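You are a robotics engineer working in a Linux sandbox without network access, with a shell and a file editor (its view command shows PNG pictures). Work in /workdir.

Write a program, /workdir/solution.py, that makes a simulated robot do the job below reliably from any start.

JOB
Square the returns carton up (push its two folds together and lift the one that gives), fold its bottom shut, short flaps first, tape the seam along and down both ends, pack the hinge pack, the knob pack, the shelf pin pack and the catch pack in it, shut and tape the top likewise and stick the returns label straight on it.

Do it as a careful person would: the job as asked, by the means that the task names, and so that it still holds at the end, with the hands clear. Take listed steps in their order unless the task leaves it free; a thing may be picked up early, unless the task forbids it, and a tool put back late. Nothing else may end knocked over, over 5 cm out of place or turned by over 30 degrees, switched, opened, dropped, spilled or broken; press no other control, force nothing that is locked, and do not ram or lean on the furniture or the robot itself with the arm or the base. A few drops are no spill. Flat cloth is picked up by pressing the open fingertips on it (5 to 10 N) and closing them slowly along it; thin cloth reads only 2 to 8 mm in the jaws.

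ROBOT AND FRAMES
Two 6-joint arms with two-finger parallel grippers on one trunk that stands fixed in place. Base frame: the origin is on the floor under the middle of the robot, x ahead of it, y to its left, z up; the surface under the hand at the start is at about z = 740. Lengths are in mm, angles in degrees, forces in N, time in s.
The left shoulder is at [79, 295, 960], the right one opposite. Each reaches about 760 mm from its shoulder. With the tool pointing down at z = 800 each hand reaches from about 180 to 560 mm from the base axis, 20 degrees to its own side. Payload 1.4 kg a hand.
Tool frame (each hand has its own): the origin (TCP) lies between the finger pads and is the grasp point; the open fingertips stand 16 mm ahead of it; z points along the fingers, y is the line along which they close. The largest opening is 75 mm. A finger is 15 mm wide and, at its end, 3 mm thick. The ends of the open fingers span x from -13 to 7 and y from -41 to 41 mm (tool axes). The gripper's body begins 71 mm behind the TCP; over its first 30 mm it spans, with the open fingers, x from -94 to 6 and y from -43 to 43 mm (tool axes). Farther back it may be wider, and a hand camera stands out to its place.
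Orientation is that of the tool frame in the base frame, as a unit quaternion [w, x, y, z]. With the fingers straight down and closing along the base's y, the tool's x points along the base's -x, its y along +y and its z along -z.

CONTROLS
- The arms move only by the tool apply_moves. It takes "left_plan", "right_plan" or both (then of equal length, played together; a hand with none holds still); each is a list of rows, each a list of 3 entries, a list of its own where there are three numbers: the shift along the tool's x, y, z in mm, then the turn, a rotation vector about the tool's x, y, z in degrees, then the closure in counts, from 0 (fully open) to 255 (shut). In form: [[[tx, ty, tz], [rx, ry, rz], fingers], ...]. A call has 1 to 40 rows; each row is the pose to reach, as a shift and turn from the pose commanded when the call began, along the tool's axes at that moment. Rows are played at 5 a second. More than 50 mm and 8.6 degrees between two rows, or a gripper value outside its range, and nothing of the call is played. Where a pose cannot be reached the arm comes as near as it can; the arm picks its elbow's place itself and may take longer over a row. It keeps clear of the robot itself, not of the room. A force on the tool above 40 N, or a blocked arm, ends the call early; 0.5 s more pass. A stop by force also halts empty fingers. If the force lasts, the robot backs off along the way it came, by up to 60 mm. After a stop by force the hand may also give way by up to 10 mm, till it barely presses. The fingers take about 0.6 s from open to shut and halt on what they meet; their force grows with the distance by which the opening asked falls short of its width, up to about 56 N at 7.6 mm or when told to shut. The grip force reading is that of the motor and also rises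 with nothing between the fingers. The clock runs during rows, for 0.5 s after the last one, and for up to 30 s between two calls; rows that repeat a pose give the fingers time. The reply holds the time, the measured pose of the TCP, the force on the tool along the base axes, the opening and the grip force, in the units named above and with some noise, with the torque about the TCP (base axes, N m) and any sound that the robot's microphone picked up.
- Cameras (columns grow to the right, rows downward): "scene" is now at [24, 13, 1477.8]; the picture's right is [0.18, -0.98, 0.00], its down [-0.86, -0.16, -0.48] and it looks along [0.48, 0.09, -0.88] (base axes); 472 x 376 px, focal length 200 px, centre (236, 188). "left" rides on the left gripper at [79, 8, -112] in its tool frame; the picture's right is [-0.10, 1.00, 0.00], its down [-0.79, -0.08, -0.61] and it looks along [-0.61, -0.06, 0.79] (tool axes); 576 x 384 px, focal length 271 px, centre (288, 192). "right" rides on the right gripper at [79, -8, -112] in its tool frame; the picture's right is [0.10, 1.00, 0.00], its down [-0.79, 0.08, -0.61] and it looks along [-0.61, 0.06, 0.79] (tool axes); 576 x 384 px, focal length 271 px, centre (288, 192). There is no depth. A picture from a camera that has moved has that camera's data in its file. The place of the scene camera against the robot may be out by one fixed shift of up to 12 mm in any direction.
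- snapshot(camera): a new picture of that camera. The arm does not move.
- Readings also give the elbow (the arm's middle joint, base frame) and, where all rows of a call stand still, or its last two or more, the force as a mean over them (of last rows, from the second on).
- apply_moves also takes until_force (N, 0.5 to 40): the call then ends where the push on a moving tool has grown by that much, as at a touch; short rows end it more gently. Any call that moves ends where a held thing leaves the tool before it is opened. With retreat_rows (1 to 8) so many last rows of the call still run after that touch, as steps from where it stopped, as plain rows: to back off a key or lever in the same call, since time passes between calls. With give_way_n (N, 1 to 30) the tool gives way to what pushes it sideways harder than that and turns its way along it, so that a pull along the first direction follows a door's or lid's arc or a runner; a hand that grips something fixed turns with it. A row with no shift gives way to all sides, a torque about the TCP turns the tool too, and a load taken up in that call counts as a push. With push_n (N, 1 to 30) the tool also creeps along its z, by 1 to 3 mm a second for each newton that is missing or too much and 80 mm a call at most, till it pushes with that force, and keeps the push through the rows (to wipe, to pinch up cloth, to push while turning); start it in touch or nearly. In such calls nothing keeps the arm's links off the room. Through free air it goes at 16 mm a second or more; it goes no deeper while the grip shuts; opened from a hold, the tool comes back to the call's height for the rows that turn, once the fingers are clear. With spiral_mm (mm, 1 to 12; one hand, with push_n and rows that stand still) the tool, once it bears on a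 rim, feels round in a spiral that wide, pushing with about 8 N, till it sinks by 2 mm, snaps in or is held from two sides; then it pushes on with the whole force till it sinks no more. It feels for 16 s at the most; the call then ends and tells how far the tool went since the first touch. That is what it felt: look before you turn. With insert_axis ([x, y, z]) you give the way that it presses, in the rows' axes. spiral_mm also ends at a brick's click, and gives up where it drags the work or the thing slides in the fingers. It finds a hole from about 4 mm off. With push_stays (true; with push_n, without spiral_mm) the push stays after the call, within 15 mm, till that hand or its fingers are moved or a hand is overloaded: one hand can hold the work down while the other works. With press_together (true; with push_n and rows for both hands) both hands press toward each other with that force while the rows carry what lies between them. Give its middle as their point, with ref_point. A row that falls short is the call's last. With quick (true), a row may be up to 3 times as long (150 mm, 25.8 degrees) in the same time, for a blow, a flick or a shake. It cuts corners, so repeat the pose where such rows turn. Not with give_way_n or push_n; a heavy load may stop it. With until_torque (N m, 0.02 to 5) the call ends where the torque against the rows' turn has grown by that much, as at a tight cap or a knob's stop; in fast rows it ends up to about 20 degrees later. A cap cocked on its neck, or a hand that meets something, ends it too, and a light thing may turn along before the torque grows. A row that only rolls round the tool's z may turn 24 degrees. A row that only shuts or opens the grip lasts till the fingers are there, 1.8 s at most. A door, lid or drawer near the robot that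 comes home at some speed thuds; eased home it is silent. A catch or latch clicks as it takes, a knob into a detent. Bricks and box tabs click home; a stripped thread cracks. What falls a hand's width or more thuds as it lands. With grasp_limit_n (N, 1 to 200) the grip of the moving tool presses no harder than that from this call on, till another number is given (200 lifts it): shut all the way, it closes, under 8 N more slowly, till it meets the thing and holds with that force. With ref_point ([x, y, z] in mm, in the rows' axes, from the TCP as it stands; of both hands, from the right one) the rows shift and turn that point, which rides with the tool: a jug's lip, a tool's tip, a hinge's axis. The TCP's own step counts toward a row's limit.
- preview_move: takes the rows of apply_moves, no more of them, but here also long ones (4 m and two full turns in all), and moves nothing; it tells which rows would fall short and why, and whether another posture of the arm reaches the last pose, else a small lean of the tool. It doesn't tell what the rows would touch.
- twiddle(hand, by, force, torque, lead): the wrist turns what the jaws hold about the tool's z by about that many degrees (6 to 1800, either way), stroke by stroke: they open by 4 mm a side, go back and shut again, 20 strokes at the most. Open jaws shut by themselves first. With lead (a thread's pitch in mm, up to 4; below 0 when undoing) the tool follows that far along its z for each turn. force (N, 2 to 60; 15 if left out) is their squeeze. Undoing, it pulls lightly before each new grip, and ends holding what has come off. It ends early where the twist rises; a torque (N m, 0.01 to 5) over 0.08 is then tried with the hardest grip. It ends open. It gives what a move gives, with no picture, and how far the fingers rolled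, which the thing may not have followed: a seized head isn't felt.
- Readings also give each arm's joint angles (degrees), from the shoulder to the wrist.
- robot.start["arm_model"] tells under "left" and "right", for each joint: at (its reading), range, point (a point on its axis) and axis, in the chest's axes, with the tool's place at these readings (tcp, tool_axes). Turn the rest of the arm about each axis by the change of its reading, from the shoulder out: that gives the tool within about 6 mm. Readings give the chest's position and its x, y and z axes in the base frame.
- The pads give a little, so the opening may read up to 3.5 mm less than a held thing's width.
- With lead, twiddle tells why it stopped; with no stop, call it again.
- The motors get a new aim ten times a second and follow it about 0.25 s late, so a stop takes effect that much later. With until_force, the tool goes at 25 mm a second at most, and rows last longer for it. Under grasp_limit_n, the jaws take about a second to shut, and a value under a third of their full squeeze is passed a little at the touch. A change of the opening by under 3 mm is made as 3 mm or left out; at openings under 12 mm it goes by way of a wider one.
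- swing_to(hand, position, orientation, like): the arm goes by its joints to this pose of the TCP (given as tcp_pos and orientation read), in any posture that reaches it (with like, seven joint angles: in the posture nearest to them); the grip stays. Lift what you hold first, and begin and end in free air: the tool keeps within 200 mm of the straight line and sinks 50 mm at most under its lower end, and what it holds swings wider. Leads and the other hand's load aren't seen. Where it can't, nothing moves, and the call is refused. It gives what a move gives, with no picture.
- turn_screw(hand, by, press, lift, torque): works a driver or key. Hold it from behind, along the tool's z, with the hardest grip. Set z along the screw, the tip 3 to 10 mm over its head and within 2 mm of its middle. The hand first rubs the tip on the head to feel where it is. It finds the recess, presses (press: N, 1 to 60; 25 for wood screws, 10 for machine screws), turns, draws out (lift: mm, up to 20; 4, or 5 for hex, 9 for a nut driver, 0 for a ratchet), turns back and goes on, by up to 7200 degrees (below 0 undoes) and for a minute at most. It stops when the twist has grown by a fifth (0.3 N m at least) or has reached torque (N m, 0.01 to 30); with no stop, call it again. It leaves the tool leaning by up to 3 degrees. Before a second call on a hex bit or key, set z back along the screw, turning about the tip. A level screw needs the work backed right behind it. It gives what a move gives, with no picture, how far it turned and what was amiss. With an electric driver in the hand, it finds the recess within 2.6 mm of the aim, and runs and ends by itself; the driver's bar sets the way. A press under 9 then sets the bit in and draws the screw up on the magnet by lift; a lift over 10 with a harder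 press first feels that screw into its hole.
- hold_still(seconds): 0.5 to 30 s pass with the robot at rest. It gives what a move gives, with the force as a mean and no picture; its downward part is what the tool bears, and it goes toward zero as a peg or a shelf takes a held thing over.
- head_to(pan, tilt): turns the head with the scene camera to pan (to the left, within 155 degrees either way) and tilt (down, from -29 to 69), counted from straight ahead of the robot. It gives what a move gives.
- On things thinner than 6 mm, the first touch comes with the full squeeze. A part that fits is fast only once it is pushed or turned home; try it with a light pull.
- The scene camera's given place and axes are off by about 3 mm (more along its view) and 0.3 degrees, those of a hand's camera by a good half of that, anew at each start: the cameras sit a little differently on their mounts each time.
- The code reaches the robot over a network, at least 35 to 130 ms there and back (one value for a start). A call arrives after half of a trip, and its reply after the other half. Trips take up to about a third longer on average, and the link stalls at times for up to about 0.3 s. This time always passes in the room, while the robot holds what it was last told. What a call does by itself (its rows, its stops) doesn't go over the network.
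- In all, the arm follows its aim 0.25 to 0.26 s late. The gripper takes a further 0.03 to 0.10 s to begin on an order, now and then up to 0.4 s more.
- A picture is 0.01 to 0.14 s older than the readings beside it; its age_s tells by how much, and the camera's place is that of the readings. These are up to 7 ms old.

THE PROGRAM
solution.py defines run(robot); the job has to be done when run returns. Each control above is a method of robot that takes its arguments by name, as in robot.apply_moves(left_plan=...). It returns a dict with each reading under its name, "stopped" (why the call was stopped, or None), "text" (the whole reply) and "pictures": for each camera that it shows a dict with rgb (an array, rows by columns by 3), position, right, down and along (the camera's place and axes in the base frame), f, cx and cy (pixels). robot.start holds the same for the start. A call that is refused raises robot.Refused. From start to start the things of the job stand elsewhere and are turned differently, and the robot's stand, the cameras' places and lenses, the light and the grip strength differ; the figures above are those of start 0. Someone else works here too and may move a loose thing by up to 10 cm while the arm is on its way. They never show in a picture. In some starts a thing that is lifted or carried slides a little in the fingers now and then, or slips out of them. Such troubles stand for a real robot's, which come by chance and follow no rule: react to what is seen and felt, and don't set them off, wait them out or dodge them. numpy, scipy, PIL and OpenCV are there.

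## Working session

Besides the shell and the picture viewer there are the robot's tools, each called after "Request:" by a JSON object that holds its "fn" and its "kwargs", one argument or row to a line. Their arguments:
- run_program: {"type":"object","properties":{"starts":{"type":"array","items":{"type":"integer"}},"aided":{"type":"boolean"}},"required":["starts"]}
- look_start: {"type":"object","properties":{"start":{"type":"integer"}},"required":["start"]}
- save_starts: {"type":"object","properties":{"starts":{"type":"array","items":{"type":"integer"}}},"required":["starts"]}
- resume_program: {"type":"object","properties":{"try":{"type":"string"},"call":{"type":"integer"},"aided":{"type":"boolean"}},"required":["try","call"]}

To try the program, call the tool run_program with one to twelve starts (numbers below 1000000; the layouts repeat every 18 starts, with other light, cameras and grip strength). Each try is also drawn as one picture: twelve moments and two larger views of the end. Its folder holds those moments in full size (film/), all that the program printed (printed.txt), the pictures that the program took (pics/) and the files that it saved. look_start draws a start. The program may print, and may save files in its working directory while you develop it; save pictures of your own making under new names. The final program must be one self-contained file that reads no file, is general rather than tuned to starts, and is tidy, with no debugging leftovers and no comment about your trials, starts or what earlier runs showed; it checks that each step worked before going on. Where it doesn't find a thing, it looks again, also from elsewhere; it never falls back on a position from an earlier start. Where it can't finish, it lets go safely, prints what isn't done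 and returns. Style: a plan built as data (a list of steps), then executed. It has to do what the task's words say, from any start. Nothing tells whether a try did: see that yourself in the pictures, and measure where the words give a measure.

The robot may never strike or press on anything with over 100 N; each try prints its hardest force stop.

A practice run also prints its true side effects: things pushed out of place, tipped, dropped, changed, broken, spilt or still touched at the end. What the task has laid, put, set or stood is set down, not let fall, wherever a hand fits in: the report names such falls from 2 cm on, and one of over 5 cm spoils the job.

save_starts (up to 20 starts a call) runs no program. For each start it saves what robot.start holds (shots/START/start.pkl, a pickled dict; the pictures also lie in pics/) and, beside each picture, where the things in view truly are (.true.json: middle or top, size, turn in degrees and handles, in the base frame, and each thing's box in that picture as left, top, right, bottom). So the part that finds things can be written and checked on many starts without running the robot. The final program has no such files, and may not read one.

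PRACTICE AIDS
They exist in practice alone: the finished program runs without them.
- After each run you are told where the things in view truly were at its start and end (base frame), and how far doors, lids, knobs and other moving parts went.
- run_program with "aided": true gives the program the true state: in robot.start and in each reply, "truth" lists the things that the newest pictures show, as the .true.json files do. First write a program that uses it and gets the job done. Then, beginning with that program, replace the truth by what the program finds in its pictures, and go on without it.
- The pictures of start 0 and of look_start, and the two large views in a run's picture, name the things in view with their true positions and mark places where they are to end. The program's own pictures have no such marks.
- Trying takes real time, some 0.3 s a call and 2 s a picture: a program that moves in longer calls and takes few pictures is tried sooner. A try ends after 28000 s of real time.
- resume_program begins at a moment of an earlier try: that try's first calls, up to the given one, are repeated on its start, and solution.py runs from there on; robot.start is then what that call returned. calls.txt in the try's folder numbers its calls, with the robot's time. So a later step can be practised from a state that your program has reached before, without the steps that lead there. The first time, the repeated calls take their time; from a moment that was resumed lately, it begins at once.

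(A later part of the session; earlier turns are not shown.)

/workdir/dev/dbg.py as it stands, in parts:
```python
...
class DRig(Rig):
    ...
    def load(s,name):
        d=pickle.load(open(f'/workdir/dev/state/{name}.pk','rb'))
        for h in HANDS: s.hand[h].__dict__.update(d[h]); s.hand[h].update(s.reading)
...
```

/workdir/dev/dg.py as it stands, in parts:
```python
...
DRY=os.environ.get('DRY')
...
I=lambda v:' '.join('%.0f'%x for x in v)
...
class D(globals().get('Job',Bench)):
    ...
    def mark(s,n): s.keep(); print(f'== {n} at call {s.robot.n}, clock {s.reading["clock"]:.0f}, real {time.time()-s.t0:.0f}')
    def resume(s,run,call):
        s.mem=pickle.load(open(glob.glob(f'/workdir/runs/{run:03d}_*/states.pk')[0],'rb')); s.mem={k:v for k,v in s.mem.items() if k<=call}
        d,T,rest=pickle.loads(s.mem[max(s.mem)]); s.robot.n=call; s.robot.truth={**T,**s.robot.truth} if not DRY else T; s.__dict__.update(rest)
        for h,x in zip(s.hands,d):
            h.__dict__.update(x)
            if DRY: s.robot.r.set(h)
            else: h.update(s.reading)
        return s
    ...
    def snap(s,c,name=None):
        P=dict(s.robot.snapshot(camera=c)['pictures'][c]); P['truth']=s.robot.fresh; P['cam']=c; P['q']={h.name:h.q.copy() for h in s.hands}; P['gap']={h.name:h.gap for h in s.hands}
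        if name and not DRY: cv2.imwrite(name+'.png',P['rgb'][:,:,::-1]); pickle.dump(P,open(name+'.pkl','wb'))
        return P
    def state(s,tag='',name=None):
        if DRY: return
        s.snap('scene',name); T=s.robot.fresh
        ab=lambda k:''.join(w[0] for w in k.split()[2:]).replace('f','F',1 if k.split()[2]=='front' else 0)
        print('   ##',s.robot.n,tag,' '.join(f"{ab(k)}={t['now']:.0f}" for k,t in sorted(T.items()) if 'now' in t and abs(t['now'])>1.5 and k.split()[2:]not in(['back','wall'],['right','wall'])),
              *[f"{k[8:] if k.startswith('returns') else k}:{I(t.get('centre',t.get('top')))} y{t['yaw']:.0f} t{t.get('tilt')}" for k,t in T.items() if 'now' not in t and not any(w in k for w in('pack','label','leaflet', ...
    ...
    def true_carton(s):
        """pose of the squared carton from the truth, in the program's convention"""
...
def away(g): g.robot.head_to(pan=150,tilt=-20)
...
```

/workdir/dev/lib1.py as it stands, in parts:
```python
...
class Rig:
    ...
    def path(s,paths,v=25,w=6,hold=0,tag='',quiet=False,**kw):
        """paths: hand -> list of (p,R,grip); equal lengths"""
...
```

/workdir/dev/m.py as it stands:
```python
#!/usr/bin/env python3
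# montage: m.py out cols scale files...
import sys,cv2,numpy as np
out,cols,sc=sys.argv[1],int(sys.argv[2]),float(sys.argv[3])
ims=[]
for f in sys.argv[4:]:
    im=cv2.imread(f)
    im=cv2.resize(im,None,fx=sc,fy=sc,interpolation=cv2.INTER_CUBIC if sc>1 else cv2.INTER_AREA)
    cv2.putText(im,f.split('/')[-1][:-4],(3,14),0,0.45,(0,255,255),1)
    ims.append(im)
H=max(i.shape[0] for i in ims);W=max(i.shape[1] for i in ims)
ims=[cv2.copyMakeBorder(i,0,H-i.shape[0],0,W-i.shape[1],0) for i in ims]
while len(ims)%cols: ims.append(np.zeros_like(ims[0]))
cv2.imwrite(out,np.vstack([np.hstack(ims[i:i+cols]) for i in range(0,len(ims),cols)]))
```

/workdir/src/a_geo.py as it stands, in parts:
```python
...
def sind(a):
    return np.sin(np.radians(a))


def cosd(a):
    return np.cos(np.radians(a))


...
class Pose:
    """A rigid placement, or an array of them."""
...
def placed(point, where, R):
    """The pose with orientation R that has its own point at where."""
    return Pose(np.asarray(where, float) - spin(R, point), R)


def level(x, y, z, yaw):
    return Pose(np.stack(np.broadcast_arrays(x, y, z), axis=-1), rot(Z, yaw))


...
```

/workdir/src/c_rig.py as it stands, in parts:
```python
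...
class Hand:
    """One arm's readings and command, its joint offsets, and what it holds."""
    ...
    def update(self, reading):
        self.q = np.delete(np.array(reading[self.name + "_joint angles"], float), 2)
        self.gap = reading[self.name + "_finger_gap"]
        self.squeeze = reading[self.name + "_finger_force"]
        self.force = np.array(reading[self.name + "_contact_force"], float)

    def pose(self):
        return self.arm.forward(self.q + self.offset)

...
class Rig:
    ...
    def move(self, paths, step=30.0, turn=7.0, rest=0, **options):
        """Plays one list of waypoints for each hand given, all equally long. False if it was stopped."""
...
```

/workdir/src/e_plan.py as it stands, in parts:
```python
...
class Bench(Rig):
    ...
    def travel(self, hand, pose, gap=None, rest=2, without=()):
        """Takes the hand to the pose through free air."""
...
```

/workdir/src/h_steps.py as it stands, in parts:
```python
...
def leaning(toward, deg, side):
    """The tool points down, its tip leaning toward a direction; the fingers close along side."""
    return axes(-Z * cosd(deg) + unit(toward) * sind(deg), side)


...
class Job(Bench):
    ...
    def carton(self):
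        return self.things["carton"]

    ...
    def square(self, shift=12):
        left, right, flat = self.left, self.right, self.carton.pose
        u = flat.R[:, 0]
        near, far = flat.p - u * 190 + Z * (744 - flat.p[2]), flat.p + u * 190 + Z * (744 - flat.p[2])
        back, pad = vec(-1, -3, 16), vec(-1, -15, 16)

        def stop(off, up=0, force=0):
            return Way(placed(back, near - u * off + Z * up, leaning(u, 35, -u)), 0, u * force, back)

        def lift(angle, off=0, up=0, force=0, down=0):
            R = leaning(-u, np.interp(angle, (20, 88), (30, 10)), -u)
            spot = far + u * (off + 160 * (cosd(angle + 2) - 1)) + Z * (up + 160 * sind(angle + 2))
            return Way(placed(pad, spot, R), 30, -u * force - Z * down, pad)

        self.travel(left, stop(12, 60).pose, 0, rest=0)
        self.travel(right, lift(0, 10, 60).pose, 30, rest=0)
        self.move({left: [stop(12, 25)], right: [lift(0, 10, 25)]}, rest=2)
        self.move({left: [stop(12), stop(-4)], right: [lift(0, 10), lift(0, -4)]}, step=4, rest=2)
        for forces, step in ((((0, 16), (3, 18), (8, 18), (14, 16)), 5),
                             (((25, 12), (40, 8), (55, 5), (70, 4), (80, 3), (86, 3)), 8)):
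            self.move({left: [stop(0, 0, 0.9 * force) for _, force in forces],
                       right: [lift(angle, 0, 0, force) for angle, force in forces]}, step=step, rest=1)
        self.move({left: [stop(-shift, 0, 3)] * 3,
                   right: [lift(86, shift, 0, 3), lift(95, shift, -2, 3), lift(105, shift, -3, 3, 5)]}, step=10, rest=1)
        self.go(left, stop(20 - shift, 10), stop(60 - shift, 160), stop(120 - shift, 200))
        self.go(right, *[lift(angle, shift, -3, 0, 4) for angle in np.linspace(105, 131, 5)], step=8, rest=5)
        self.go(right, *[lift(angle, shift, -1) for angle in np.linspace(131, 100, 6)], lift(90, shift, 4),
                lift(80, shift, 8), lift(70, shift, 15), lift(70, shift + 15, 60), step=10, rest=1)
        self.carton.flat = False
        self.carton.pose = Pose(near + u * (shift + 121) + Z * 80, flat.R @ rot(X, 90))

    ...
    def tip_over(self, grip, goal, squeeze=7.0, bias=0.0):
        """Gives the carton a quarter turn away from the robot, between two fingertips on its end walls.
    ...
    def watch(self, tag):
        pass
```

```bash
cd /workdir; cat runs/040_start5/calls.txt | cut -c1-200 | sed -n 8,26p; ls runs/040_start5/film; python3 dev/m.py v/a.png 2 1 runs/040_start5/film/0[3-6]*; python3 - <<'E'
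import os,sys; os.environ['DRY']='1'; sys.path.insert(0,'/workdir/dev')
from dg import *
for run in (39,40):
  mem=pickle.load(open(glob.glob(f'/workdir/runs/{run:03d}_*/states.pk')[0],'rb'))
  for k in sorted(mem):
    if 11<=k<=19:
      d,T,rest=pickle.loads(mem[k]); s=f'{run} {k}'
      for x,pt in zip(d,(vec(-1,-3,16),vec(-1,-15,16))):
        H=Hand.__new__(Hand); H.__dict__.update(x); s+=f" | tip {I(H.pose()@pt)} aim {I(H.aim.pose@pt)} F {I(H.force)}"
      print(s)
E
```

```text
8 17.1 s apply_moves
9 18.6 s apply_moves
10 18.7 s snapshot
11 21.1 s apply_moves
12 24.5 s apply_moves
13 25.9 s apply_moves
14 29.2 s apply_moves
15 34.1 s apply_moves
16 41.7 s apply_moves
17 44.6 s apply_moves
18 47.2 s apply_moves
19 51.5 s apply_moves
20 57.7 s apply_moves
21 57.8 s snapshot
22 57.9 s snapshot
23 65.6 s apply_moves
24 68.5 s apply_moves
25 70.0 s apply_moves
26 72.5 s apply_moves
00_0s.png
01_12s.png
02_19s.png
03_34s.png
04_47s.png
05_58s.png
06_66s.png
07_73s.png
08_76s.png
09_80s.png
10_83s.png
11_90s.png
39 11 | tip 389 29 805 aim 393 25 804 F 1 0 1 | tip 409 -617 821 aim 411 -616 823 F -0 0 -1
39 12 | tip 393 25 806 aim 393 25 804 F 1 -0 2 | tip 395 -383 813 aim 393 -377 810 F -2 -0 2
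39 13 | tip 392 27 769 aim 393 25 769 F -0 0 1 | tip 391 -378 777 aim 393 -377 775 F -0 -1 1
39 14 | tip 391 11 743 aim 393 9 744 F -3 4 3 | tip 391 -366 748 aim 393 -363 750 F 3 -3 -2
39 15 | tip 387 9 745 aim 393 13 744 F -1 12 -1 | tip 396 -355 785 aim 393 -361 788 F 4 -14 -1
39 16 | tip 391 14 742 aim 393 13 744 F -2 2 -1 | tip 393 -208 906 aim 393 -213 904 F -4 -2 -1
39 17 | tip 392 2 744 aim 393 1 744 F -2 4 0 | tip 388 -173 893 aim 393 -172 894 F -4 -4 2
39 18 | tip 398 120 939 aim 393 121 944 F 0 -0 -2 | tip 390 -169 893 aim 393 -172 894 F -4 -2 1
39 19 | tip 395 121 939 aim 393 121 944 F -0 -0 -0 | tip 391 -112 858 aim 393 -110 858 F -3 -2 1
40 11 | tip 390 28 805 aim 393 25 804 F 1 0 1 | tip 295 -714 820 aim 297 -714 823 F -0 -0 -1
40 12 | tip 393 25 806 aim 393 25 804 F 1 0 2 | tip 398 -380 810 aim 393 -377 810 F -0 -0 0
40 13 | tip 393 26 770 aim 393 25 769 F -1 -0 2 | tip 393 -376 776 aim 393 -377 775 F 0 0 2
40 14 | tip 391 10 744 aim 393 9 744 F -3 4 2 | tip 391 -364 749 aim 393 -363 750 F -1 -1 0
40 15 | tip 393 -17 764 aim 393 13 744 F 2 -1 -1 | tip 389 -318 804 aim 393 -361 788 F -0 0 -2
40 16 | tip 392 7 747 aim 393 13 744 F 2 -2 -1 | tip 393 -203 906 aim 393 -213 904 F -4 0 -1
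40 17 | tip 392 -5 750 aim 393 1 744 F -2 1 1 | tip 391 -165 893 aim 393 -172 894 F -3 -1 -0
40 18 | tip 398 120 939 aim 393 121 944 F 0 0 -1 | tip 392 -164 893 aim 393 -172 894 F -3 -1 0
40 19 | tip 394 121 941 aim 393 121 944 F -1 -0 -1 | tip 391 -113 856 aim 393 -110 858 F -3 -2 -0
```

View /workdir/v/a.png

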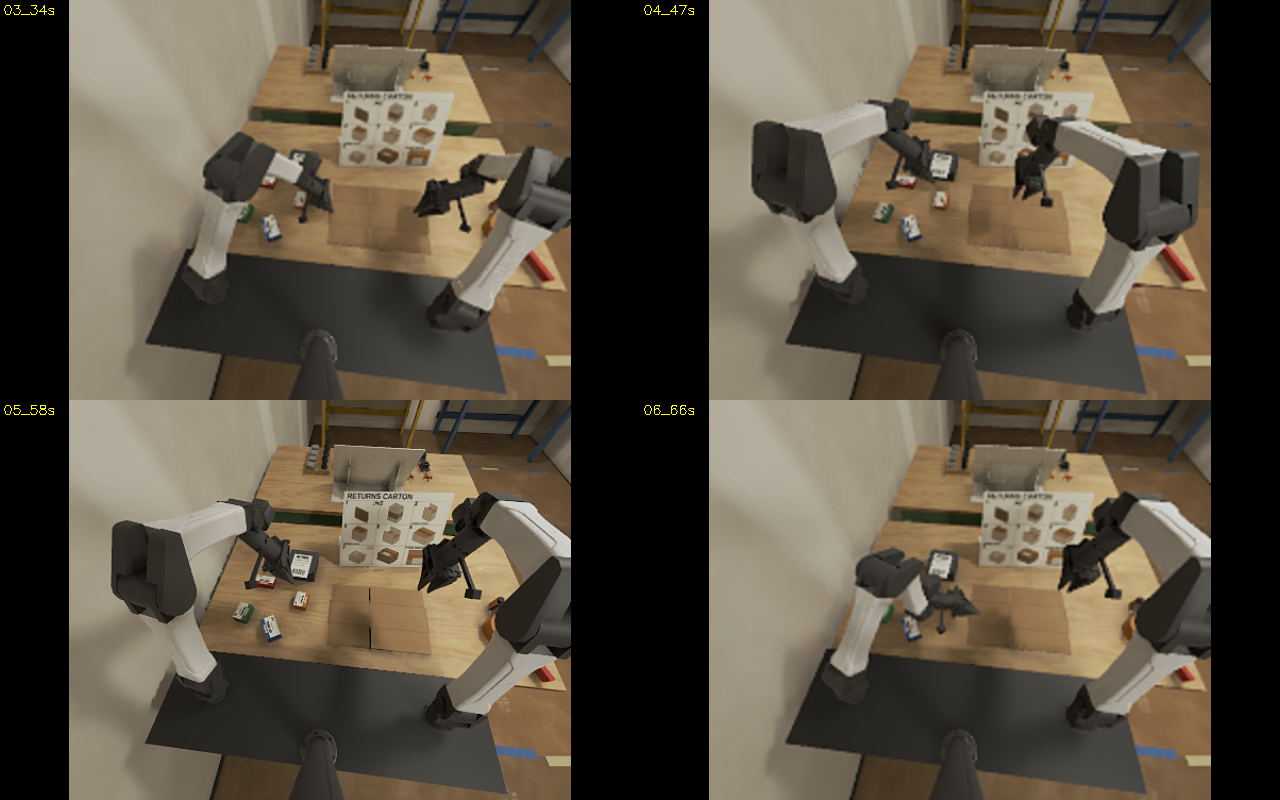

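```bash
cd /workdir; python3 - <<'E'
s=open('src/h_steps.py').read()
a=s.index("        self.travel(left, stop(12, 60).pose"); b=s.index("        self.move({left: [stop(-shift, 0, 3)] * 3")
s=s[:a]+'''        self.travel(left, stop(12, 60).pose, 0, rest=0)
        self.travel(right, lift(0, 10, 60).pose, 30, rest=0)
        self.move({left: [stop(12, 25)], right: [lift(0, 10, 25)]}, rest=2)
        self.move({left: [stop(12, -4), stop(-4, -4)], right: [lift(0, 10, -9), lift(0, -8, -9)]}, step=4, rest=2)
        for forces, step in ((((0, 16, -9), (3, 18, -8), (8, 18, -6), (14, 16, -5)), 5),
                             (((25, 12, -4), (40, 8, -4), (55, 5, -4), (70, 4, -3), (80, 3, -2), (86, 3, 0)), 8)):
            self.move({left: [stop(0, -4, 0.9 * force) for _, force, _ in forces],
                       right: [lift(angle, 0, up, force) for angle, force, up in forces]}, step=step, rest=1)
'''+s[b:]
open('src/h_steps.py','w').write(s)
E
cat > solution.py <<'E'
import sys; sys.path.insert(0,'/workdir/dev')
from dg import *
def run(robot):
    g=D(robot,5).resume(40,10); g.verbose=True
    g.square(); g.state('sq'); g.carton.pose=g.true_carton(); g.mark('square'); g.verbose=False
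    g.tip_over((-32,0),level(390,-120,874,-90),bias=4); g.watch('rel'); g.mark('stood')
    away(g)
E
./dr | tail -3
```

```text
  plan l turn the carton: cost 8 room 18 20 17 21 21 16 16 16 clear 14 16 16 16 16 16 16 16
  plan r turn the carton: cost 7 room 19 19 19 19 19 18 18 18 clear 15 16 16 16 16 16 16 16
== stood at call 32, clock 61, real 3
```

Request:
{"fn": "resume_program", "kwargs": {
  "try": "040_start5",
  "call": 10,
  "aided": true
}}

```text
start 5: the program crashed; ended at 42 s after 6 calls; force stops 1, the hardest at 42 N; side effects: returns right is still touched; returns back is still touched; returns left is still touched; picture: runs/041_start5/film.png
truly, at the start (base frame, mm): returns carton middle [393.0, -97.0, 742.0], turned -90.0 degrees; hinge pack middle [292.0, 218.0, 760.0], turned 31.0 degrees; returns carton inside top [346.0, -97.0, 823.0], turned -90.0 degrees; knob pack middle [344.0, 339.0, 759.0], turned 170.0 degrees; shelf pin pack middle [500.0, 291.0, 755.0], turned 85.0 degrees; catch pack middle [422.0, 123.0, 757.0], turned 173.0 degrees; returns label middle [558.0, 144.0, 815.0], turned -94.0 degrees; returns carton left bottom flap middle [304.0, -67.0, 748.0], turned to 0.0 degrees (shut 90.0, open 0.0); returns carton front bottom flap middle [300.0, -97.0, 742.0], turned to 0.0 degrees (shut 90.0, open 0.0); returns carton left wall middle [394.0, -67.0, 748.0], turned to 2.0 degrees (shut 90.0, open 0.0); returns carton back bottom flap middle [299.0, -257.0, 751.0], turned to 0.0 degrees (shut 90.0, open 0.0); returns carton back wall middle [393.0, -257.0, 751.0], turned to 178.0 degrees (shut 90.0, open 0.0); returns carton left top flap middle [483.0, -67.0, 748.0], turned to 0.0 degrees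 (shut 90.0, open 0.0); returns carton front top flap middle [487.0, -97.0, 742.0], turned to 0.0 degrees (shut 90.0, open 0.0); returns carton back top flap middle [487.0, -257.0, 751.0], turned to 0.0 degrees (shut 90.0, open 0.0); label feeder middle [583.0, 142.0, 777.0], turned -94.0 degrees
truly, at the end (base frame, mm): returns carton middle [391.0, -72.0, 792.0], turned -89.0 degrees; hinge pack middle [292.0, 218.0, 760.0], turned 31.0 degrees; returns carton inside top [340.0, -38.0, 864.0], turned -89.0 degrees; knob pack middle [344.0, 339.0, 759.0], turned 170.0 degrees; shelf pin pack middle [500.0, 291.0, 755.0], turned 85.0 degrees; catch pack middle [422.0, 123.0, 757.0], turned 173.0 degrees; returns label middle [558.0, 144.0, 815.0], turned -94.0 degrees; returns carton right wall middle [395.0, -241.0, 880.0], turned to 2.0 degrees (shut 90.0, open 0.0); returns carton left wall middle [390.0, -42.0, 785.0], turned to 2.0 degrees (shut 90.0, open 0.0); returns carton back wall middle [394.0, -211.0, 872.0], turned to 178.0 degrees (shut 90.0, open 0.0); returns carton right bottom flap middle [305.0, -245.0, 876.0], turned to -0.0 degrees (shut 90.0, open 0.0); returns carton left bottom flap middle [301.0, -46.0, 782.0], turned to -0.9 degrees (shut 90.0, open 0.0); returns carton right top flap middle [485.0, -238.0, 883.0], turned to -0.0 degrees (shut 90.0, open 0.0); returns carton left top flap middle [480.0, -39.0, 788.0], turned to 0.0 degrees (shut 90.0, open 0.0); returns carton back bottom flap middle [301.0, -215.0, 869.0], turned to 0.0 degrees (shut 90.0, open 0.0); returns carton back top flap middle [488.0, -207.0, 876.0], turned to 0.0 degrees (shut 90.0, open 0.0)
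truly, parts that move: returns carton left bottom flap turns from 90 (shut) to 0 (open) degrees: 0 at the start, -0.9 to 0 on the way, -0.9 at the end; returns carton front bottom flap turns from 90 (shut) to 0 (open) degrees: 0 at the start, 0 to 1.3 on the way, 1.3 at the end; returns carton left wall turns from 90 (shut) to 0 (open) degrees: 2 at the start, 2 to 2 on the way, 2 at the end; returns carton back bottom flap turns from 90 (shut) to 0 (open) degrees: 0 at the start, 0 to 0 on the way, 0 at the end; returns carton back wall turns from 90 (shut) to 0 (open) degrees: 178 at the start, 178 to 178 on the way, 178 at the end; returns carton left top flap turns from 90 (shut) to 0 (open) degrees: 0 at the start, 0 to 0 on the way, 0 at the end; returns carton front top flap turns from 90 (shut) to 0 (open) degrees: 0 at the start, 0 to 0 on the way, -0 at the end; returns carton back top flap turns from 90 (shut) to 0 (open) degrees: 0 at the start, 0 to 0 on the way, 0 at the end
stopped
```

```bash
cd /workdir; ./lg
```

```text
/workdir/runs/041_start5
[11] l p=389 39 817 e=-3 2 2|2 0 -0 F=-0 0 2 g=0/42 q=24 38 100 30 59 29
[12] r p=394 -374 830 e=2 -3 -1|0 -1 1 F=1 0 0 g=30/0 q=-23 42 88 64 60 -26
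[13] l p=391 38 780 e=-1 1 -0|1 -0 -0 F=-1 0 2 g=0/42 q=23 43 102 22 58 30
[13] r p=392 -372 797 e=-0 0 1|0 -0 0 F=1 -0 1 g=30/0 q=-22 45 90 59 60 -25
[14] l p=391 26 752 e=-1 5 1|0 0 -0 F=-3 7 8 g=0/42 q=25 48 101 18 58 31
[14] r p=390 -356 762 e=-2 -2 -0|-0 0 1 F=2 -3 0 g=30/0 q=-20 48 94 51 61 -22
[15] l p=389 20 754 e=-3 -5 3|-0 0 -1 F=-1 12 1 g=0/42 q=25 48 101 18 58 32
[15] r p=393 -347 805 e=1 9 0|2 -0 -0 F=3 -13 -0 g=31/5 q=-20 43 93 57 59 -21
[16] l p=389 29 753 e=0 0 0|0 0 0 F=1 3 3 g=0/42 q=24 48 101 19 58 31
[16] r p=397 -297 921 e=0 0 0|0 0 0 F=2 -6 5 g=34/26 q=2 23 90 67 91 0
    TEXT 16 [] stopped in row 30 (right hand): the force on the tool passed its limit at 42 N (the readings are from after the stop); the commanded pose is now the measured one
```

```bash
cd /workdir; python3 - <<'E'
s=open('src/h_steps.py').read()
a=s.index("        back, pad = vec(-1, -3, 16)"); b=s.index("        self.carton.flat = False")
s=s[:a]+'''        back, pad = vec(-1, -3, 16), vec(-1, -37.5, 4)

        def stop(off, up=0, force=0):
            return Way(placed(back, near - u * off + Z * (up - 4), leaning(u, 35, -u)), 0, u * force, back)

        def lift(angle, off=0, up=0, force=0, down=0):
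            spot = far + u * (off + 160 * (cosd(angle) - 1)) + Z * (up + 2 + 160 * sind(angle))
            way = -u * cosd(0.42 * angle) - Z * sind(0.42 * angle)
            return Way(placed(pad, spot, leaning(-u, 14, -u)), 75, way * force - Z * down, pad)

        self.travel(left, stop(12, 60).pose, 0, rest=0)
        self.travel(right, lift(2, 10, 60).pose, 75, rest=0)
        self.move({left: [stop(12, 25)], right: [lift(2, 10, 25)]}, rest=2)
        self.move({left: [stop(12), stop(-4)], right: [lift(2, 10), lift(2, -4)]}, step=4, rest=2)
        for angle, force in ((2, 12), (3, 20), (6, 22), (12, 22), (20, 19), (30, 15), (45, 10), (60, 7), (75, 5), (86, 4)):
            self.move({left: [stop(0, 0, 0.9 * force)], right: [lift(angle, 0, 0, force)]}, step=6, rest=1)
            self.watch(angle)
        self.move({left: [stop(-shift, 0, 3)] * 3,
                   right: [lift(86, shift, 0, 3), lift(95, shift, -2, 3), lift(105, shift, -3, 3, 2)]}, step=10, rest=1)
        self.go(left, stop(20 - shift, 10), stop(60 - shift, 160), stop(120 - shift, 200))
        self.watch(105)
        self.go(right, *[lift(angle, shift, -3, 0, 4) for angle in np.linspace(105, 131, 5)], step=8, rest=5)
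        self.watch(131)
        self.go(right, *[lift(angle, shift, -1) for angle in np.linspace(131, 100, 6)], lift(90, shift, 4),
                lift(80, shift, 8), lift(70, shift, 15), lift(70, shift + 15, 60), step=10, rest=1)
'''+s[b:]
open('src/h_steps.py','w').write(s)
E
cat > solution.py <<'E'
import sys; sys.path.insert(0,'/workdir/dev')
from dg import *
def run(robot):
    g=D(robot,5).resume(40,10); w=g.watch
    def watch(tag):
        if DRY: return
        g.snap('scene'); T=g.robot.fresh; c=T.get('returns carton',{})
        print(tag,'lw',[t['now'] for k,t in T.items() if k.endswith('wall')][:1],c.get('centre'),'L',I(g.left.pose()@vec(-1,-3,16)),I(g.left.force),'R',I(g.right.pose()@vec(-1,-37.5,4)),'aim',I(g.right.aim.pose@vec(-1,-37.5,4)),I(g.right.force),g.right.gap)
    D.watch=lambda s,t:watch(t)
    g.square(); g.state('sq'); g.carton.pose=g.true_carton(); g.mark('square'); D.watch=lambda s,t:w(t)
    g.tip_over((-32,0),level(390,-120,874,-90),bias=4); g.watch('rel'); g.mark('stood')
    away(g)
E
./dr | tail -3
```

```text
== square at call 28, clock 46, real 1
  plan l turn the carton: cost 8 room 18 20 17 21 21 16 16 16 clear 14 16 16 16 16 16 16 16
  plan r turn the carton: cost 7 room 19 19 19 19 19 18 18 18 clear 15 16 16 16 16 16 16 16Traceback (most recent call last):
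  File "/workdir/./dr", line 24, in <module>
    os.chdir(tempfile.mkdtemp()); solution.run(Dry(int(sys.argv[1]) if len(sys.argv)>1 else 5))
                                  ~~~~~~~~~~~~^^^^^^^^^^^^^^^^^^^^^^^^^^^^^^^^^^^^^^^^^^^^^^^^^
  File "/workdir/solution.py", line 11, in run
    g.tip_over((-32,0),level(390,-120,874,-90),bias=4); g.watch('rel'); g.mark('stood')
    ~~~~~~~~~~^^^^^^^^^^^^^^^^^^^^^^^^^^^^^^^^^^^^^^^^
  File "/workdir/src/h_steps.py", line 142, in tip_over
    self.travel(hand, path[0].pose, 0, rest=0)
    ~~~~~~~~~~~^^^^^^^^^^^^^^^^^^^^^^^^^^^^^^^
  File "/workdir/src/e_plan.py", line 134, in travel
    raise Failure(f"no free way for the {hand.name} hand")
a_geo.Failure: no free way for the right hand
```

Request:
{"fn": "resume_program", "kwargs": {
  "try": "040_start5",
  "call": 10,
  "aided": true
}}

```text
start 5: the program crashed; ended at 52 s after 23 calls; force stops 0; side effects: returns right is still touched; returns left is still touched; picture: runs/042_start5/film.png
truly, at the start (base frame, mm): returns carton middle [393.0, -97.0, 742.0], turned -90.0 degrees; hinge pack middle [292.0, 218.0, 760.0], turned 31.0 degrees; returns carton inside top [346.0, -97.0, 823.0], turned -90.0 degrees; knob pack middle [344.0, 339.0, 759.0], turned 170.0 degrees; shelf pin pack middle [500.0, 291.0, 755.0], turned 85.0 degrees; catch pack middle [422.0, 123.0, 757.0], turned 173.0 degrees; returns label middle [558.0, 144.0, 815.0], turned -94.0 degrees; returns carton left bottom flap middle [304.0, -67.0, 748.0], turned to 0.0 degrees (shut 90.0, open 0.0); returns carton front bottom flap middle [300.0, -97.0, 742.0], turned to 0.0 degrees (shut 90.0, open 0.0); returns carton left wall middle [394.0, -67.0, 748.0],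 turned to 2.0 degrees (shut 90.0, open 0.0); returns carton back bottom flap middle [299.0, -257.0, 751.0], turned to 0.0 degrees (shut 90.0, open 0.0); returns carton back wall middle [393.0, -257.0, 751.0], turned to 178.0 degrees (shut 90.0, open 0.0); returns carton left top flap middle [483.0, -67.0, 748.0], turned to 0.0 degrees (shut 90.0, open 0.0); returns carton front top flap middle [487.0, -97.0, 742.0], turned to 0.0 degrees (shut 90.0, open 0.0); returns carton back top flap middle [487.0, -257.0, 751.0], turned to 0.0 degrees (shut 90.0, open 0.0); label feeder middle [583.0, 142.0, 777.0], turned -94.0 degrees
truly, at the end (base frame, mm): returns carton middle [390.0, -72.0, 791.0], turned -89.0 degrees; hinge pack middle [292.0, 218.0, 760.0], turned 31.0 degrees; returns carton inside top [343.0, -36.0, 865.0], turned -89.0 degrees; knob pack middle [344.0, 339.0, 759.0], turned 170.0 degrees; shelf pin pack middle [500.0, 291.0, 755.0], turned 85.0 degrees; catch pack middle [422.0, 123.0, 757.0], turned 173.0 degrees; returns label middle [558.0, 144.0, 815.0], turned -94.0 degrees; returns carton right wall middle [392.0, -241.0, 879.0], turned to 2.0 degrees (shut 90.0, open 0.0); returns carton back wall middle [391.0, -211.0, 871.0], turned to 178.0 degrees (shut 90.0, open 0.0); returns carton left wall middle [389.0, -42.0, 784.0], turned to 2.0 degrees (shut 90.0, open 0.0); returns carton right bottom flap middle [302.0, -241.0, 879.0], turned to -0.0 degrees (shut 90.0, open 0.0); returns carton back bottom flap middle [298.0, -211.0, 872.0], turned to 0.0 degrees (shut 90.0, open 0.0); returns carton left bottom flap middle [299.0, -43.0, 784.0], turned to 0.0 degrees (shut 90.0, open 0.0); returns carton left top flap middle [479.0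, -41.0, 783.0], turned to 0.0 degrees (shut 90.0, open 0.0); returns carton back top flap middle [485.0, -210.0, 871.0], turned to 0.0 degrees (shut 90.0, open 0.0); returns carton front bottom flap middle [296.0, -73.0, 792.0], turned to 0.0 degrees (shut 90.0, open 0.0)
truly, parts that move: returns carton left bottom flap turns from 90 (shut) to 0 (open) degrees: 0 at the start, 0 to 0 on the way, 0 at the end; returns carton front bottom flap turns from 90 (shut) to 0 (open) degrees: 0 at the start, 0 to 0 on the way, 0 at the end; returns carton left wall turns from 90 (shut) to 0 (open) degrees: 2 at the start, 2 to 2 on the way, 2 at the end; returns carton back bottom flap turns from 90 (shut) to 0 (open) degrees: 0 at the start, 0 to 0 on the way, 0 at the end; returns carton back wall turns from 90 (shut) to 0 (open) degrees: 178 at the start, 178 to 178 on the way, 178 at the end; returns carton left top flap turns from 90 (shut) to 0 (open) degrees: 0 at the start, 0 to 0 on the way, 0 at the end; returns carton front top flap turns from 90 (shut) to 0 (open) degrees: 0 at the start, 0 to 0 on the way, 0 at the end; returns carton back top flap turns from 90 (shut) to 0 (open) degrees: 0 at the start, 0 to 0 on the way, 0 at the end
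stopped
```

```bash
cd /workdir; ./lg
```

```text
/workdir/runs/042_start5
2 lw [2.0] [393.0, -88.0, 742.0] L 391 11 742 4 13 7 R 392 -362 752 aim 393 -367 752 4 -10 0 75.0
3 lw [2.0] [393.0, -89.0, 742.0] L 390 9 743 4 18 6 R 393 -360 752 aim 393 -367 754 -0 -18 -2 75.0
6 lw [2.0] [393.0, -89.0, 744.0] L 388 9 743 4 18 5 R 399 -360 759 aim 393 -366 763 2 -20 -2 75.0
12 lw [2.0] [393.0, -89.0, 749.0] L 388 8 744 4 18 4 R 400 -359 777 aim 393 -364 779 0 -20 -1 75.0
20 lw [2.0] [394.0, -88.0, 755.0] L 388 9 743 -2 18 7 R 402 -356 796 aim 393 -357 801 1 -18 0 75.0
30 lw [2.0] [393.0, -86.0, 762.0] L 388 11 743 -1 15 6 R 402 -352 822 aim 393 -346 826 4 -17 2 75.0
45 lw [2.0] [393.0, -82.0, 772.0] L 388 14 742 -2 12 6 R 402 -341 856 aim 393 -320 859 1 -16 3 75.0
60 lw [2.0] [392.0, -79.0, 781.0] L 387 14 741 -2 10 6 R 401 -328 886 aim 393 -287 885 1 -21 5 75.0
75 lw [2.0] [391.0, -76.0, 788.0] L 388 15 742 1 9 8 R 398 -314 909 aim 393 -248 901 0 -27 10 75.0
[33] l p=388 30 753 e=0 0 0|0 0 0 F=0 4 2 g=0/43 q=24 48 101 19 58 30
[33] r p=390 -276 919 e=0 0 0|0 0 0 F=1 -4 3 g=75/1 q=9 24 90 68 98 5
    TEXT 33 [] stopped in row 6 (right hand): the arm was blocked (hand on something outside); the commanded pose is now the measured one
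```

```bash
cd /workdir; python3 - <<'E'
s=open('src/h_steps.py').read()
s=s.replace("back, pad = vec(-1, -3, 16), vec(-1, -37.5, 4)","back, pad = vec(-1, -3, 16), vec(-1, 6, 4)")
s=s.replace("leaning(-u, 14, -u)), 75,","leaning(-u, 6, -u)), 0,").replace("lift(2, 10, 60).pose, 75,","lift(2, 10, 60).pose, 0,")
s=s.replace("((2, 12), (3, 20), (6, 22), (12, 22), (20, 19), (30, 15), (45, 10), (60, 7), (75, 5), (86, 4))","((2, 12), (3, 18), (6, 18), (12, 17), (20, 14), (30, 10), (45, 8), (60, 6), (75, 4), (86, 3))")
open('src/h_steps.py','w').write(s)
E
sed -i 's/vec(-1,-37.5,4)/vec(-1,6,4)/g' solution.py; ./dr | tail -3
```

```text
  plan l turn the carton: cost 8 room 18 20 17 21 21 16 16 16 clear 14 16 16 16 16 16 16 16
  plan r turn the carton: cost 7 room 19 19 19 19 19 18 18 18 clear 15 16 16 16 16 16 16 16
== stood at call 40, clock 67, real 3
```

Request:
{"fn": "resume_program", "kwargs": {
  "try": "040_start5",
  "call": 10,
  "aided": true
}}

```text
start 5: the program crashed; ended at 73 s after 33 calls; force stops 0; side effects: none; picture: runs/043_start5/film.png
truly, at the start (base frame, mm): returns carton middle [393.0, -97.0, 742.0], turned -90.0 degrees; hinge pack middle [292.0, 218.0, 760.0], turned 31.0 degrees; returns carton inside top [346.0, -97.0, 823.0], turned -90.0 degrees; knob pack middle [344.0, 339.0, 759.0], turned 170.0 degrees; shelf pin pack middle [500.0, 291.0, 755.0], turned 85.0 degrees; catch pack middle [422.0, 123.0, 757.0], turned 173.0 degrees; returns label middle [558.0, 144.0, 815.0], turned -94.0 degrees; returns carton left bottom flap middle [304.0, -67.0, 748.0], turned to 0.0 degrees (shut 90.0, open 0.0); returns carton front bottom flap middle [300.0, -97.0, 742.0], turned to 0.0 degrees (shut 90.0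, open 0.0); returns carton left wall middle [394.0, -67.0, 748.0], turned to 2.0 degrees (shut 90.0, open 0.0); returns carton back bottom flap middle [299.0, -257.0, 751.0], turned to 0.0 degrees (shut 90.0, open 0.0); returns carton back wall middle [393.0, -257.0, 751.0], turned to 178.0 degrees (shut 90.0, open 0.0); returns carton left top flap middle [483.0, -67.0, 748.0], turned to 0.0 degrees (shut 90.0, open 0.0); returns carton front top flap middle [487.0, -97.0, 742.0], turned to 0.0 degrees (shut 90.0, open 0.0); returns carton back top flap middle [487.0, -257.0, 751.0], turned to 0.0 degrees (shut 90.0, open 0.0); label feeder middle [583.0, 142.0, 777.0], turned -94.0 degrees
truly, at the end (base frame, mm): returns carton middle [385.0, 66.0, 793.0], turned -90.0 degrees; hinge pack middle [292.0, 218.0, 760.0], turned 31.0 degrees; returns carton inside top [338.0, 28.0, 865.0], turned -90.0 degrees; knob pack middle [344.0, 339.0, 759.0], turned 170.0 degrees; shelf pin pack middle [500.0, 291.0, 755.0], turned 85.0 degrees; catch pack middle [422.0, 123.0, 757.0], turned 173.0 degrees; returns label middle [558.0, 144.0, 815.0], turned -94.0 degrees; returns carton left wall middle [385.0, 83.0, 859.0], turned to 35.7 degrees (shut 90.0, open 0.0); returns carton left bottom flap middle [295.0, 84.0, 859.0], turned to 0.1 degrees (shut 90.0, open 0.0); returns carton left top flap middle [475.0, 82.0, 859.0], turned to 0.8 degrees (shut 90.0, open 0.0); returns carton front bottom flap middle [291.0, 66.0, 794.0], turned to 0.5 degrees (shut 90.0, open 0.0); returns carton front top flap middle [479.0, 65.0, 794.0], turned to 0.7 degrees (shut 90.0, open 0.0); returns carton back wall middle [384.0, -95.0, 818.0], turned to 144.3 degrees (shut 90.0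, open 0.0); returns carton back bottom flap middle [290.0, -94.0, 818.0], turned to 0.1 degrees (shut 90.0, open 0.0); returns carton back top flap middle [478.0, -95.0, 818.0], turned to 0.1 degrees (shut 90.0, open 0.0); returns carton right wall middle [384.0, -112.0, 752.0], turned to 35.7 degrees (shut 90.0, open 0.0)
truly, parts that move: returns carton left bottom flap turns from 90 (shut) to 0 (open) degrees: 0 at the start, 0 to 0.1 on the way, 0.1 at the end; returns carton front bottom flap turns from 90 (shut) to 0 (open) degrees: 0 at the start, 0 to 0.6 on the way, 0.5 at the end; returns carton left wall turns from 90 (shut) to 0 (open) degrees: 2 at the start, 2 to 102.4 on the way, 35.7 at the end; returns carton back bottom flap turns from 90 (shut) to 0 (open) degrees: 0 at the start, 0 to 0.1 on the way, 0.1 at the end; returns carton back wall turns from 90 (shut) to 0 (open) degrees: 178 at the start, 77.6 to 178 on the way, 144.3 at the end; returns carton left top flap turns from 90 (shut) to 0 (open) degrees: 0 at the start, 0 to 1.9 on the way, 0.8 at the end; returns carton front top flap turns from 90 (shut) to 0 (open) degrees: 0 at the start, 0 to 0.7 on the way, 0.7 at the end; returns carton back top flap turns from 90 (shut) to 0 (open) degrees: 0 at the start, 0 to 0.1 on the way, 0.1 at the end
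Traceback (most recent call last):
  File "solution.py", line 11, in run
    g.tip_over((-32,0),level(390,-120,874,-90),bias=4); g.watch('rel'); g.mark('stood')
    ~~~~~~~~~~^^^^^^^^^^^^^^^^^^^^^^^^^^^^^^^^^^^^^^^^
  File "/workdir/src/h_steps.py", line 142, in tip_over
    self.travel(hand, path[0].pose, 0, rest=0)
    ~~~~~~~~~~~^^^^^^^^^^^^^^^^^^^^^^^^^^^^^^^
  File "/workdir/src/e_plan.py", line 134, in travel
    raise Failure(f"no free way for the {hand.name} hand")
a_geo.Failure: no free way for the right hand
```

```bash
cd /workdir; ./lg
```

```text
/workdir/runs/043_start5
2 lw [2.0] [394.0, -90.0, 743.0] L 392 9 742 1 12 4 R 390 -361 752 aim 393 -367 752 4 -9 0 0.0
3 lw [2.0] [394.0, -90.0, 744.0] L 391 8 743 -2 17 2 R 392 -360 752 aim 393 -367 754 2 -15 -2 0.0
6 lw [2.0] [395.0, -90.0, 746.0] L 390 7 743 -1 16 2 R 397 -359 759 aim 393 -366 763 1 -15 -2 0.0
12 lw [2.0] [395.0, -90.0, 751.0] L 391 8 743 -2 15 4 R 397 -358 777 aim 393 -364 779 3 -14 0 0.0
20 lw [2.0] [395.0, -89.0, 757.0] L 391 9 743 2 12 6 R 398 -356 796 aim 393 -357 801 1 -13 -2 0.0
30 lw [2.0] [396.0, -87.0, 764.0] L 391 10 742 4 8 3 R 399 -352 821 aim 393 -346 826 1 -11 0 0.0
45 lw [2.0] [396.0, -85.0, 774.0] L 391 11 742 4 8 4 R 401 -341 856 aim 393 -320 859 4 -15 3 0.0
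60 lw [2.0] [396.0, -81.0, 782.0] L 392 12 742 -1 10 4 R 400 -328 882 aim 393 -287 885 1 -21 6 0.0
75 lw [2.0] [395.0, -75.0, 789.0] L 391 15 742 2 10 6 R 399 -313 904 aim 393 -248 901 2 -27 11 0.0
86 lw [83.9] [393.0, -85.0, 744.0] L 390 16 741 4 8 4 R 393 -219 906 aim 393 -218 906 -4 -2 1 0.0
105 lw [36.0] [385.0, 66.0, 793.0] L 394 123 936 0 0 -2 R 392 -177 897 aim 393 -178 898 -3 -1 0 0.0
131 lw [144.3] [385.0, 66.0, 793.0] L 393 122 937 1 -0 -0 R 393 -117 862 aim 393 -114 864 -4 -1 0 0.0
   ## 41 sq lw=36 carton:385 66 793 y-90 t28
== square at call 42, clock 67, real 59
```

```bash
cd /workdir; python3 - <<'E'
import sys; sys.path.insert(0,'dev')
import lay
T=lay.load(5)
for k,t in T.items():
    if 'carton' in k: print({a:b for a,b in t.items() if a not in('box',)})
E
grep -l "lw" runs/0*/log.txt | head -30; python3 dev/m.py v/a.png 2 1 runs/043_start5/film/0[3-8]*
```

```text
{'name': 'returns carton', 'centre': [393.0, -97.0, 742.0], 'size': [220.0, 106.0, 4.0], 'yaw': -90.0, 'tilt': 0, 'foot_top_z': [740.0, 743.0]}
{'name': 'returns carton inside', 'top': [346.0, -97.0, 823.0], 'size': [208.0, 148.0], 'yaw': -90.0}
{'name': 'returns carton left bottom flap', 'centre': [304.0, -67.0, 748.0], 'handles': [[271.0, -93.0, 749.0]], 'moves': 'turns', 'axis': [0.0, -1.0, 0.03], 'pivot': [344.0, -67.0, 748.0], 'now': 0.0, 'shut_open': [90.0, 0.0]}
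{'name': 'returns carton front bottom flap', 'centre': [300.0, -97.0, 742.0], 'handles': [[267.0, -61.0, 742.0]], 'moves': 'turns', 'axis': [0.0, 1.0, 0.0], 'pivot': [340.0, -97.0, 742.0], 'now': 0.0, 'shut_open': [90.0, 0.0]}
{'name': 'returns carton left wall', 'centre': [394.0, -67.0, 748.0], 'moves': 'turns', 'axis': [-1.0, 0.0, 0.0], 'pivot': [393.0, -147.0, 749.0], 'now': 2.0, 'shut_open': [90.0, 0.0]}
{'name': 'returns carton back bottom flap', 'centre': [299.0, -257.0, 751.0], 'handles': [[267.0, -293.0, 751.0]], 'moves': 'turns', 'axis': [0.0, -1.0, 0.0], 'pivot': [340.0, -257.0, 751.0], 'now': 0.0, 'shut_open': [90.0, 0.0]}
{'name': 'returns carton back wall', 'centre': [393.0, -257.0, 751.0], 'moves': 'turns', 'axis': [-1.0, 0.0, 0.0], 'pivot': [393.0, -367.0, 749.0], 'now': 178.0, 'shut_open': [90.0, 0.0]}
{'name': 'returns carton left top flap', 'centre': [483.0, -67.0, 748.0], 'handles': [[516.0, -67.0, 748.0]], 'moves': 'turns', 'axis': [0.0, 1.0, -0.03], 'pivot': [443.0, -67.0, 748.0], 'now': 0.0, 'shut_open': [90.0, 0.0]}
{'name': 'returns carton front top flap', 'centre': [487.0, -97.0, 742.0], 'handles': [[520.0, -97.0, 742.0]], 'moves': 'turns', 'axis': [0.0, -1.0, 0.0], 'pivot': [447.0, -97.0, 742.0], 'now': 0.0, 'shut_open': [90.0, 0.0]}
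{'name': 'returns carton back top flap', 'centre': [487.0, -257.0, 751.0], 'handles': [[519.0, -257.0, 751.0]], 'moves': 'turns', 'axis': [0.0, 1.0, 0.0], 'pivot': [446.0, -257.0, 751.0], 'now': 0.0, 'shut_open': [90.0, 0.0]}
runs/012_start5/log.txt
runs/013_start5/log.txt
runs/014_start5/log.txt
runs/015_start5/log.txt
runs/016_start5/log.txt
runs/017_start5/log.txt
runs/018_start5/log.txt
runs/019_start5/log.txt
runs/020_start5/log.txt
runs/021_start5/log.txt
runs/022_start5/log.txt
runs/023_start5/log.txt
runs/024_start5/log.txt
runs/025_start5/log.txt
runs/026_start5/log.txt
runs/027_start5/log.txt
runs/029_start5/log.txt
runs/030_start5/log.txt
runs/034_start5/log.txt
runs/035_start5/log.txt
runs/037_start5/log.txt
runs/039_start5/log.txt
runs/040_start5/log.txt
runs/042_start5/log.txt
runs/043_start5/log.txt
```

```bash
cd /workdir; cat > solution.py <<'E'
import sys; sys.path.insert(0,'/workdir/dev')
from dg import *
def run(robot):
    g=D(robot,5).resume(40,10); left,right=g.hands
    back,pad=vec(-1,-3,16),vec(-1,-37.5,9)
    def watch(tag):
        if DRY: return 2
        g.snap('scene'); T=g.robot.fresh; c=T.get('returns carton',{}); lw=[t['now'] if 'back' not in k else 180-t['now'] for k,t in T.items() if k.endswith('wall')][:1]
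        print(tag,'lw',lw,c.get('centre'),'L',I(g.left.pose()@back),I(g.left.force),'R',I(g.right.pose()@pad),'aim',I(g.right.aim.pose@pad),I(g.right.force),g.right.gap)
        return lw[0]
    for lean,v in ((8,-68),(20,-68),(35,-68)):
        if not DRY:
            g.snap('scene'); t=g.robot.truth['returns carton']; g.carton.pose=level(*t['centre'][:2],746,t['yaw'])@Pose((80,0,0))
        flat=g.carton.pose; u=flat.R[:,0]
        near,far=flat@vec(-188,v,-2.5),flat@vec(188,v,-2.5)
        def stop(off,up=0,force=0): return Way(placed(back,near-u*off+Z*(up-4),leaning(u,lean,-u)),0,u*force,back)
        def lift(angle,off=0,up=0,force=0,down=0):
            spot=far+u*(off+160*(cosd(angle)-1))+Z*(up+160*sind(angle)); way=-u*cosd(0.42*angle)-Z*sind(0.42*angle)
            return Way(placed(pad,spot,leaning(-u,14,-u)),75,way*force-Z*down,pad)
        g.travel(left,stop(12,60).pose,0,rest=0); g.travel(right,lift(2,10,60).pose,75,rest=0)
        g.move({left:[stop(12,25)],right:[lift(2,10,25)]},rest=2)
        g.move({left:[stop(12),stop(-4)],right:[lift(2,10),lift(2,-4)]},step=4,rest=2)
        for angle,force in ((2,8),(6,8),(10,11),(10,14),(10,17),(10,20),(10,24)):
            g.move({left:[stop(0,0,0.9*force)],right:[lift(angle,0,0,force)]},step=6,rest=1)
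            if watch((lean,angle,force))>4: break
        g.move({left:[stop(0,0,6),stop(-3),stop(12),stop(12,60)],right:[lift(2,0,0,6),lift(2,-3),lift(2,12),lift(2,12,60)]},step=8,rest=1); watch('off')
    away(g)
E
./dr | tail -3
```

```text
(no output)
```

Request:
{"fn": "resume_program", "kwargs": {
  "try": "040_start5",
  "call": 10,
  "aided": true
}}

```text
start 5: the program ran to its end; ended at 94 s after 64 calls; force stops 0; side effects: none; picture: runs/044_start5/film.png
truly, at the start (base frame, mm): returns carton middle [393.0, -97.0, 742.0], turned -90.0 degrees; hinge pack middle [292.0, 218.0, 760.0], turned 31.0 degrees; returns carton inside top [346.0, -97.0, 823.0], turned -90.0 degrees; knob pack middle [344.0, 339.0, 759.0], turned 170.0 degrees; shelf pin pack middle [500.0, 291.0, 755.0], turned 85.0 degrees; catch pack middle [422.0, 123.0, 757.0], turned 173.0 degrees; returns label middle [558.0, 144.0, 815.0], turned -94.0 degrees; returns carton left bottom flap middle [304.0, -67.0, 748.0], turned to 0.0 degrees (shut 90.0, open 0.0); returns carton front bottom flap middle [300.0, -97.0, 742.0], turned to 0.0 degrees (shut 90.0, open 0.0); returns carton left wall middle [394.0, -67.0, 748.0], turned to 2.0 degrees (shut 90.0, open 0.0); returns carton back bottom flap middle [299.0, -257.0, 751.0], turned to 0.0 degrees (shut 90.0, open 0.0); returns carton back wall middle [393.0, -257.0, 751.0], turned to 178.0 degrees (shut 90.0, open 0.0); returns carton left top flap middle [483.0, -67.0, 748.0], turned to 0.0 degrees (shut 90.0, open 0.0); returns carton front top flap middle [487.0, -97.0, 742.0], turned to 0.0 degrees (shut 90.0, open 0.0); returns carton back top flap middle [487.0, -257.0, 751.0], turned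 to 0.0 degrees (shut 90.0, open 0.0); label feeder middle [583.0, 142.0, 777.0], turned -94.0 degrees
truly, at the end (base frame, mm): returns carton middle [402.0, -76.0, 742.0], turned -91.0 degrees; hinge pack middle [292.0, 218.0, 760.0], turned 31.0 degrees; returns carton inside top [355.0, -75.0, 824.0], turned -91.0 degrees; knob pack middle [344.0, 339.0, 759.0], turned 170.0 degrees; shelf pin pack middle [500.0, 291.0, 755.0], turned 85.0 degrees; catch pack middle [422.0, 123.0, 757.0], turned 173.0 degrees; returns label middle [558.0, 144.0, 815.0], turned -94.0 degrees; returns carton right bottom flap middle [307.0, -264.0, 745.0], turned to 0.4 degrees (shut 90.0, open 0.0); returns carton back bottom flap middle [304.0, -233.0, 751.0], turned to -0.0 degrees (shut 90.0, open 0.0); returns carton left bottom flap middle [313.0, -44.0, 748.0], turned to 0.4 degrees (shut 90.0, open 0.0); returns carton back wall middle [398.0, -236.0, 751.0], turned to 178.0 degrees (shut 90.0, open 0.0); returns carton left wall middle [403.0, -46.0, 748.0], turned to 2.0 degrees (shut 90.0, open 0.0); returns carton front bottom flap middle [308.0, -74.0, 742.0], turned to -0.0 degrees (shut 90.0, open 0.0); returns carton back top flap middle [492.0, -238.0, 751.0], turned to 0.0 degrees (shut 90.0, open 0.0); returns carton left top flap middle [492.0, -48.0, 748.0], turned to 0.0 degrees (shut 90.0, open 0.0); returns carton front top flap middle [496.0, -78.0, 742.0], turned to 0.2 degrees (shut 90.0, open 0.0)
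truly, parts that move: returns carton left bottom flap turns from 90 (shut) to 0 (open) degrees: 0 at the start, 0 to 0.5 on the way, 0.4 at the end; returns carton front bottom flap turns from 90 (shut) to 0 (open) degrees: 0 at the start, -0.1 to 0 on the way, -0 at the end; returns carton left wall turns from 90 (shut) to 0 (open) degrees: 2 at the start, 2 to 2 on the way, 2 at the end; returns carton back bottom flap turns from 90 (shut) to 0 (open) degrees: 0 at the start, 0 to 0 on the way, -0 at the end; returns carton back wall turns from 90 (shut) to 0 (open) degrees: 178 at the start, 178 to 178 on the way, 178 at the end; returns carton left top flap turns from 90 (shut) to 0 (open) degrees: 0 at the start, 0 to 0 on the way, 0 at the end; returns carton front top flap turns from 90 (shut) to 0 (open) degrees: 0 at the start, 0 to 0.2 on the way, 0.2 at the end; returns carton back top flap turns from 90 (shut) to 0 (open) degrees: 0 at the start, 0 to 0 on the way, 0 at the end
```

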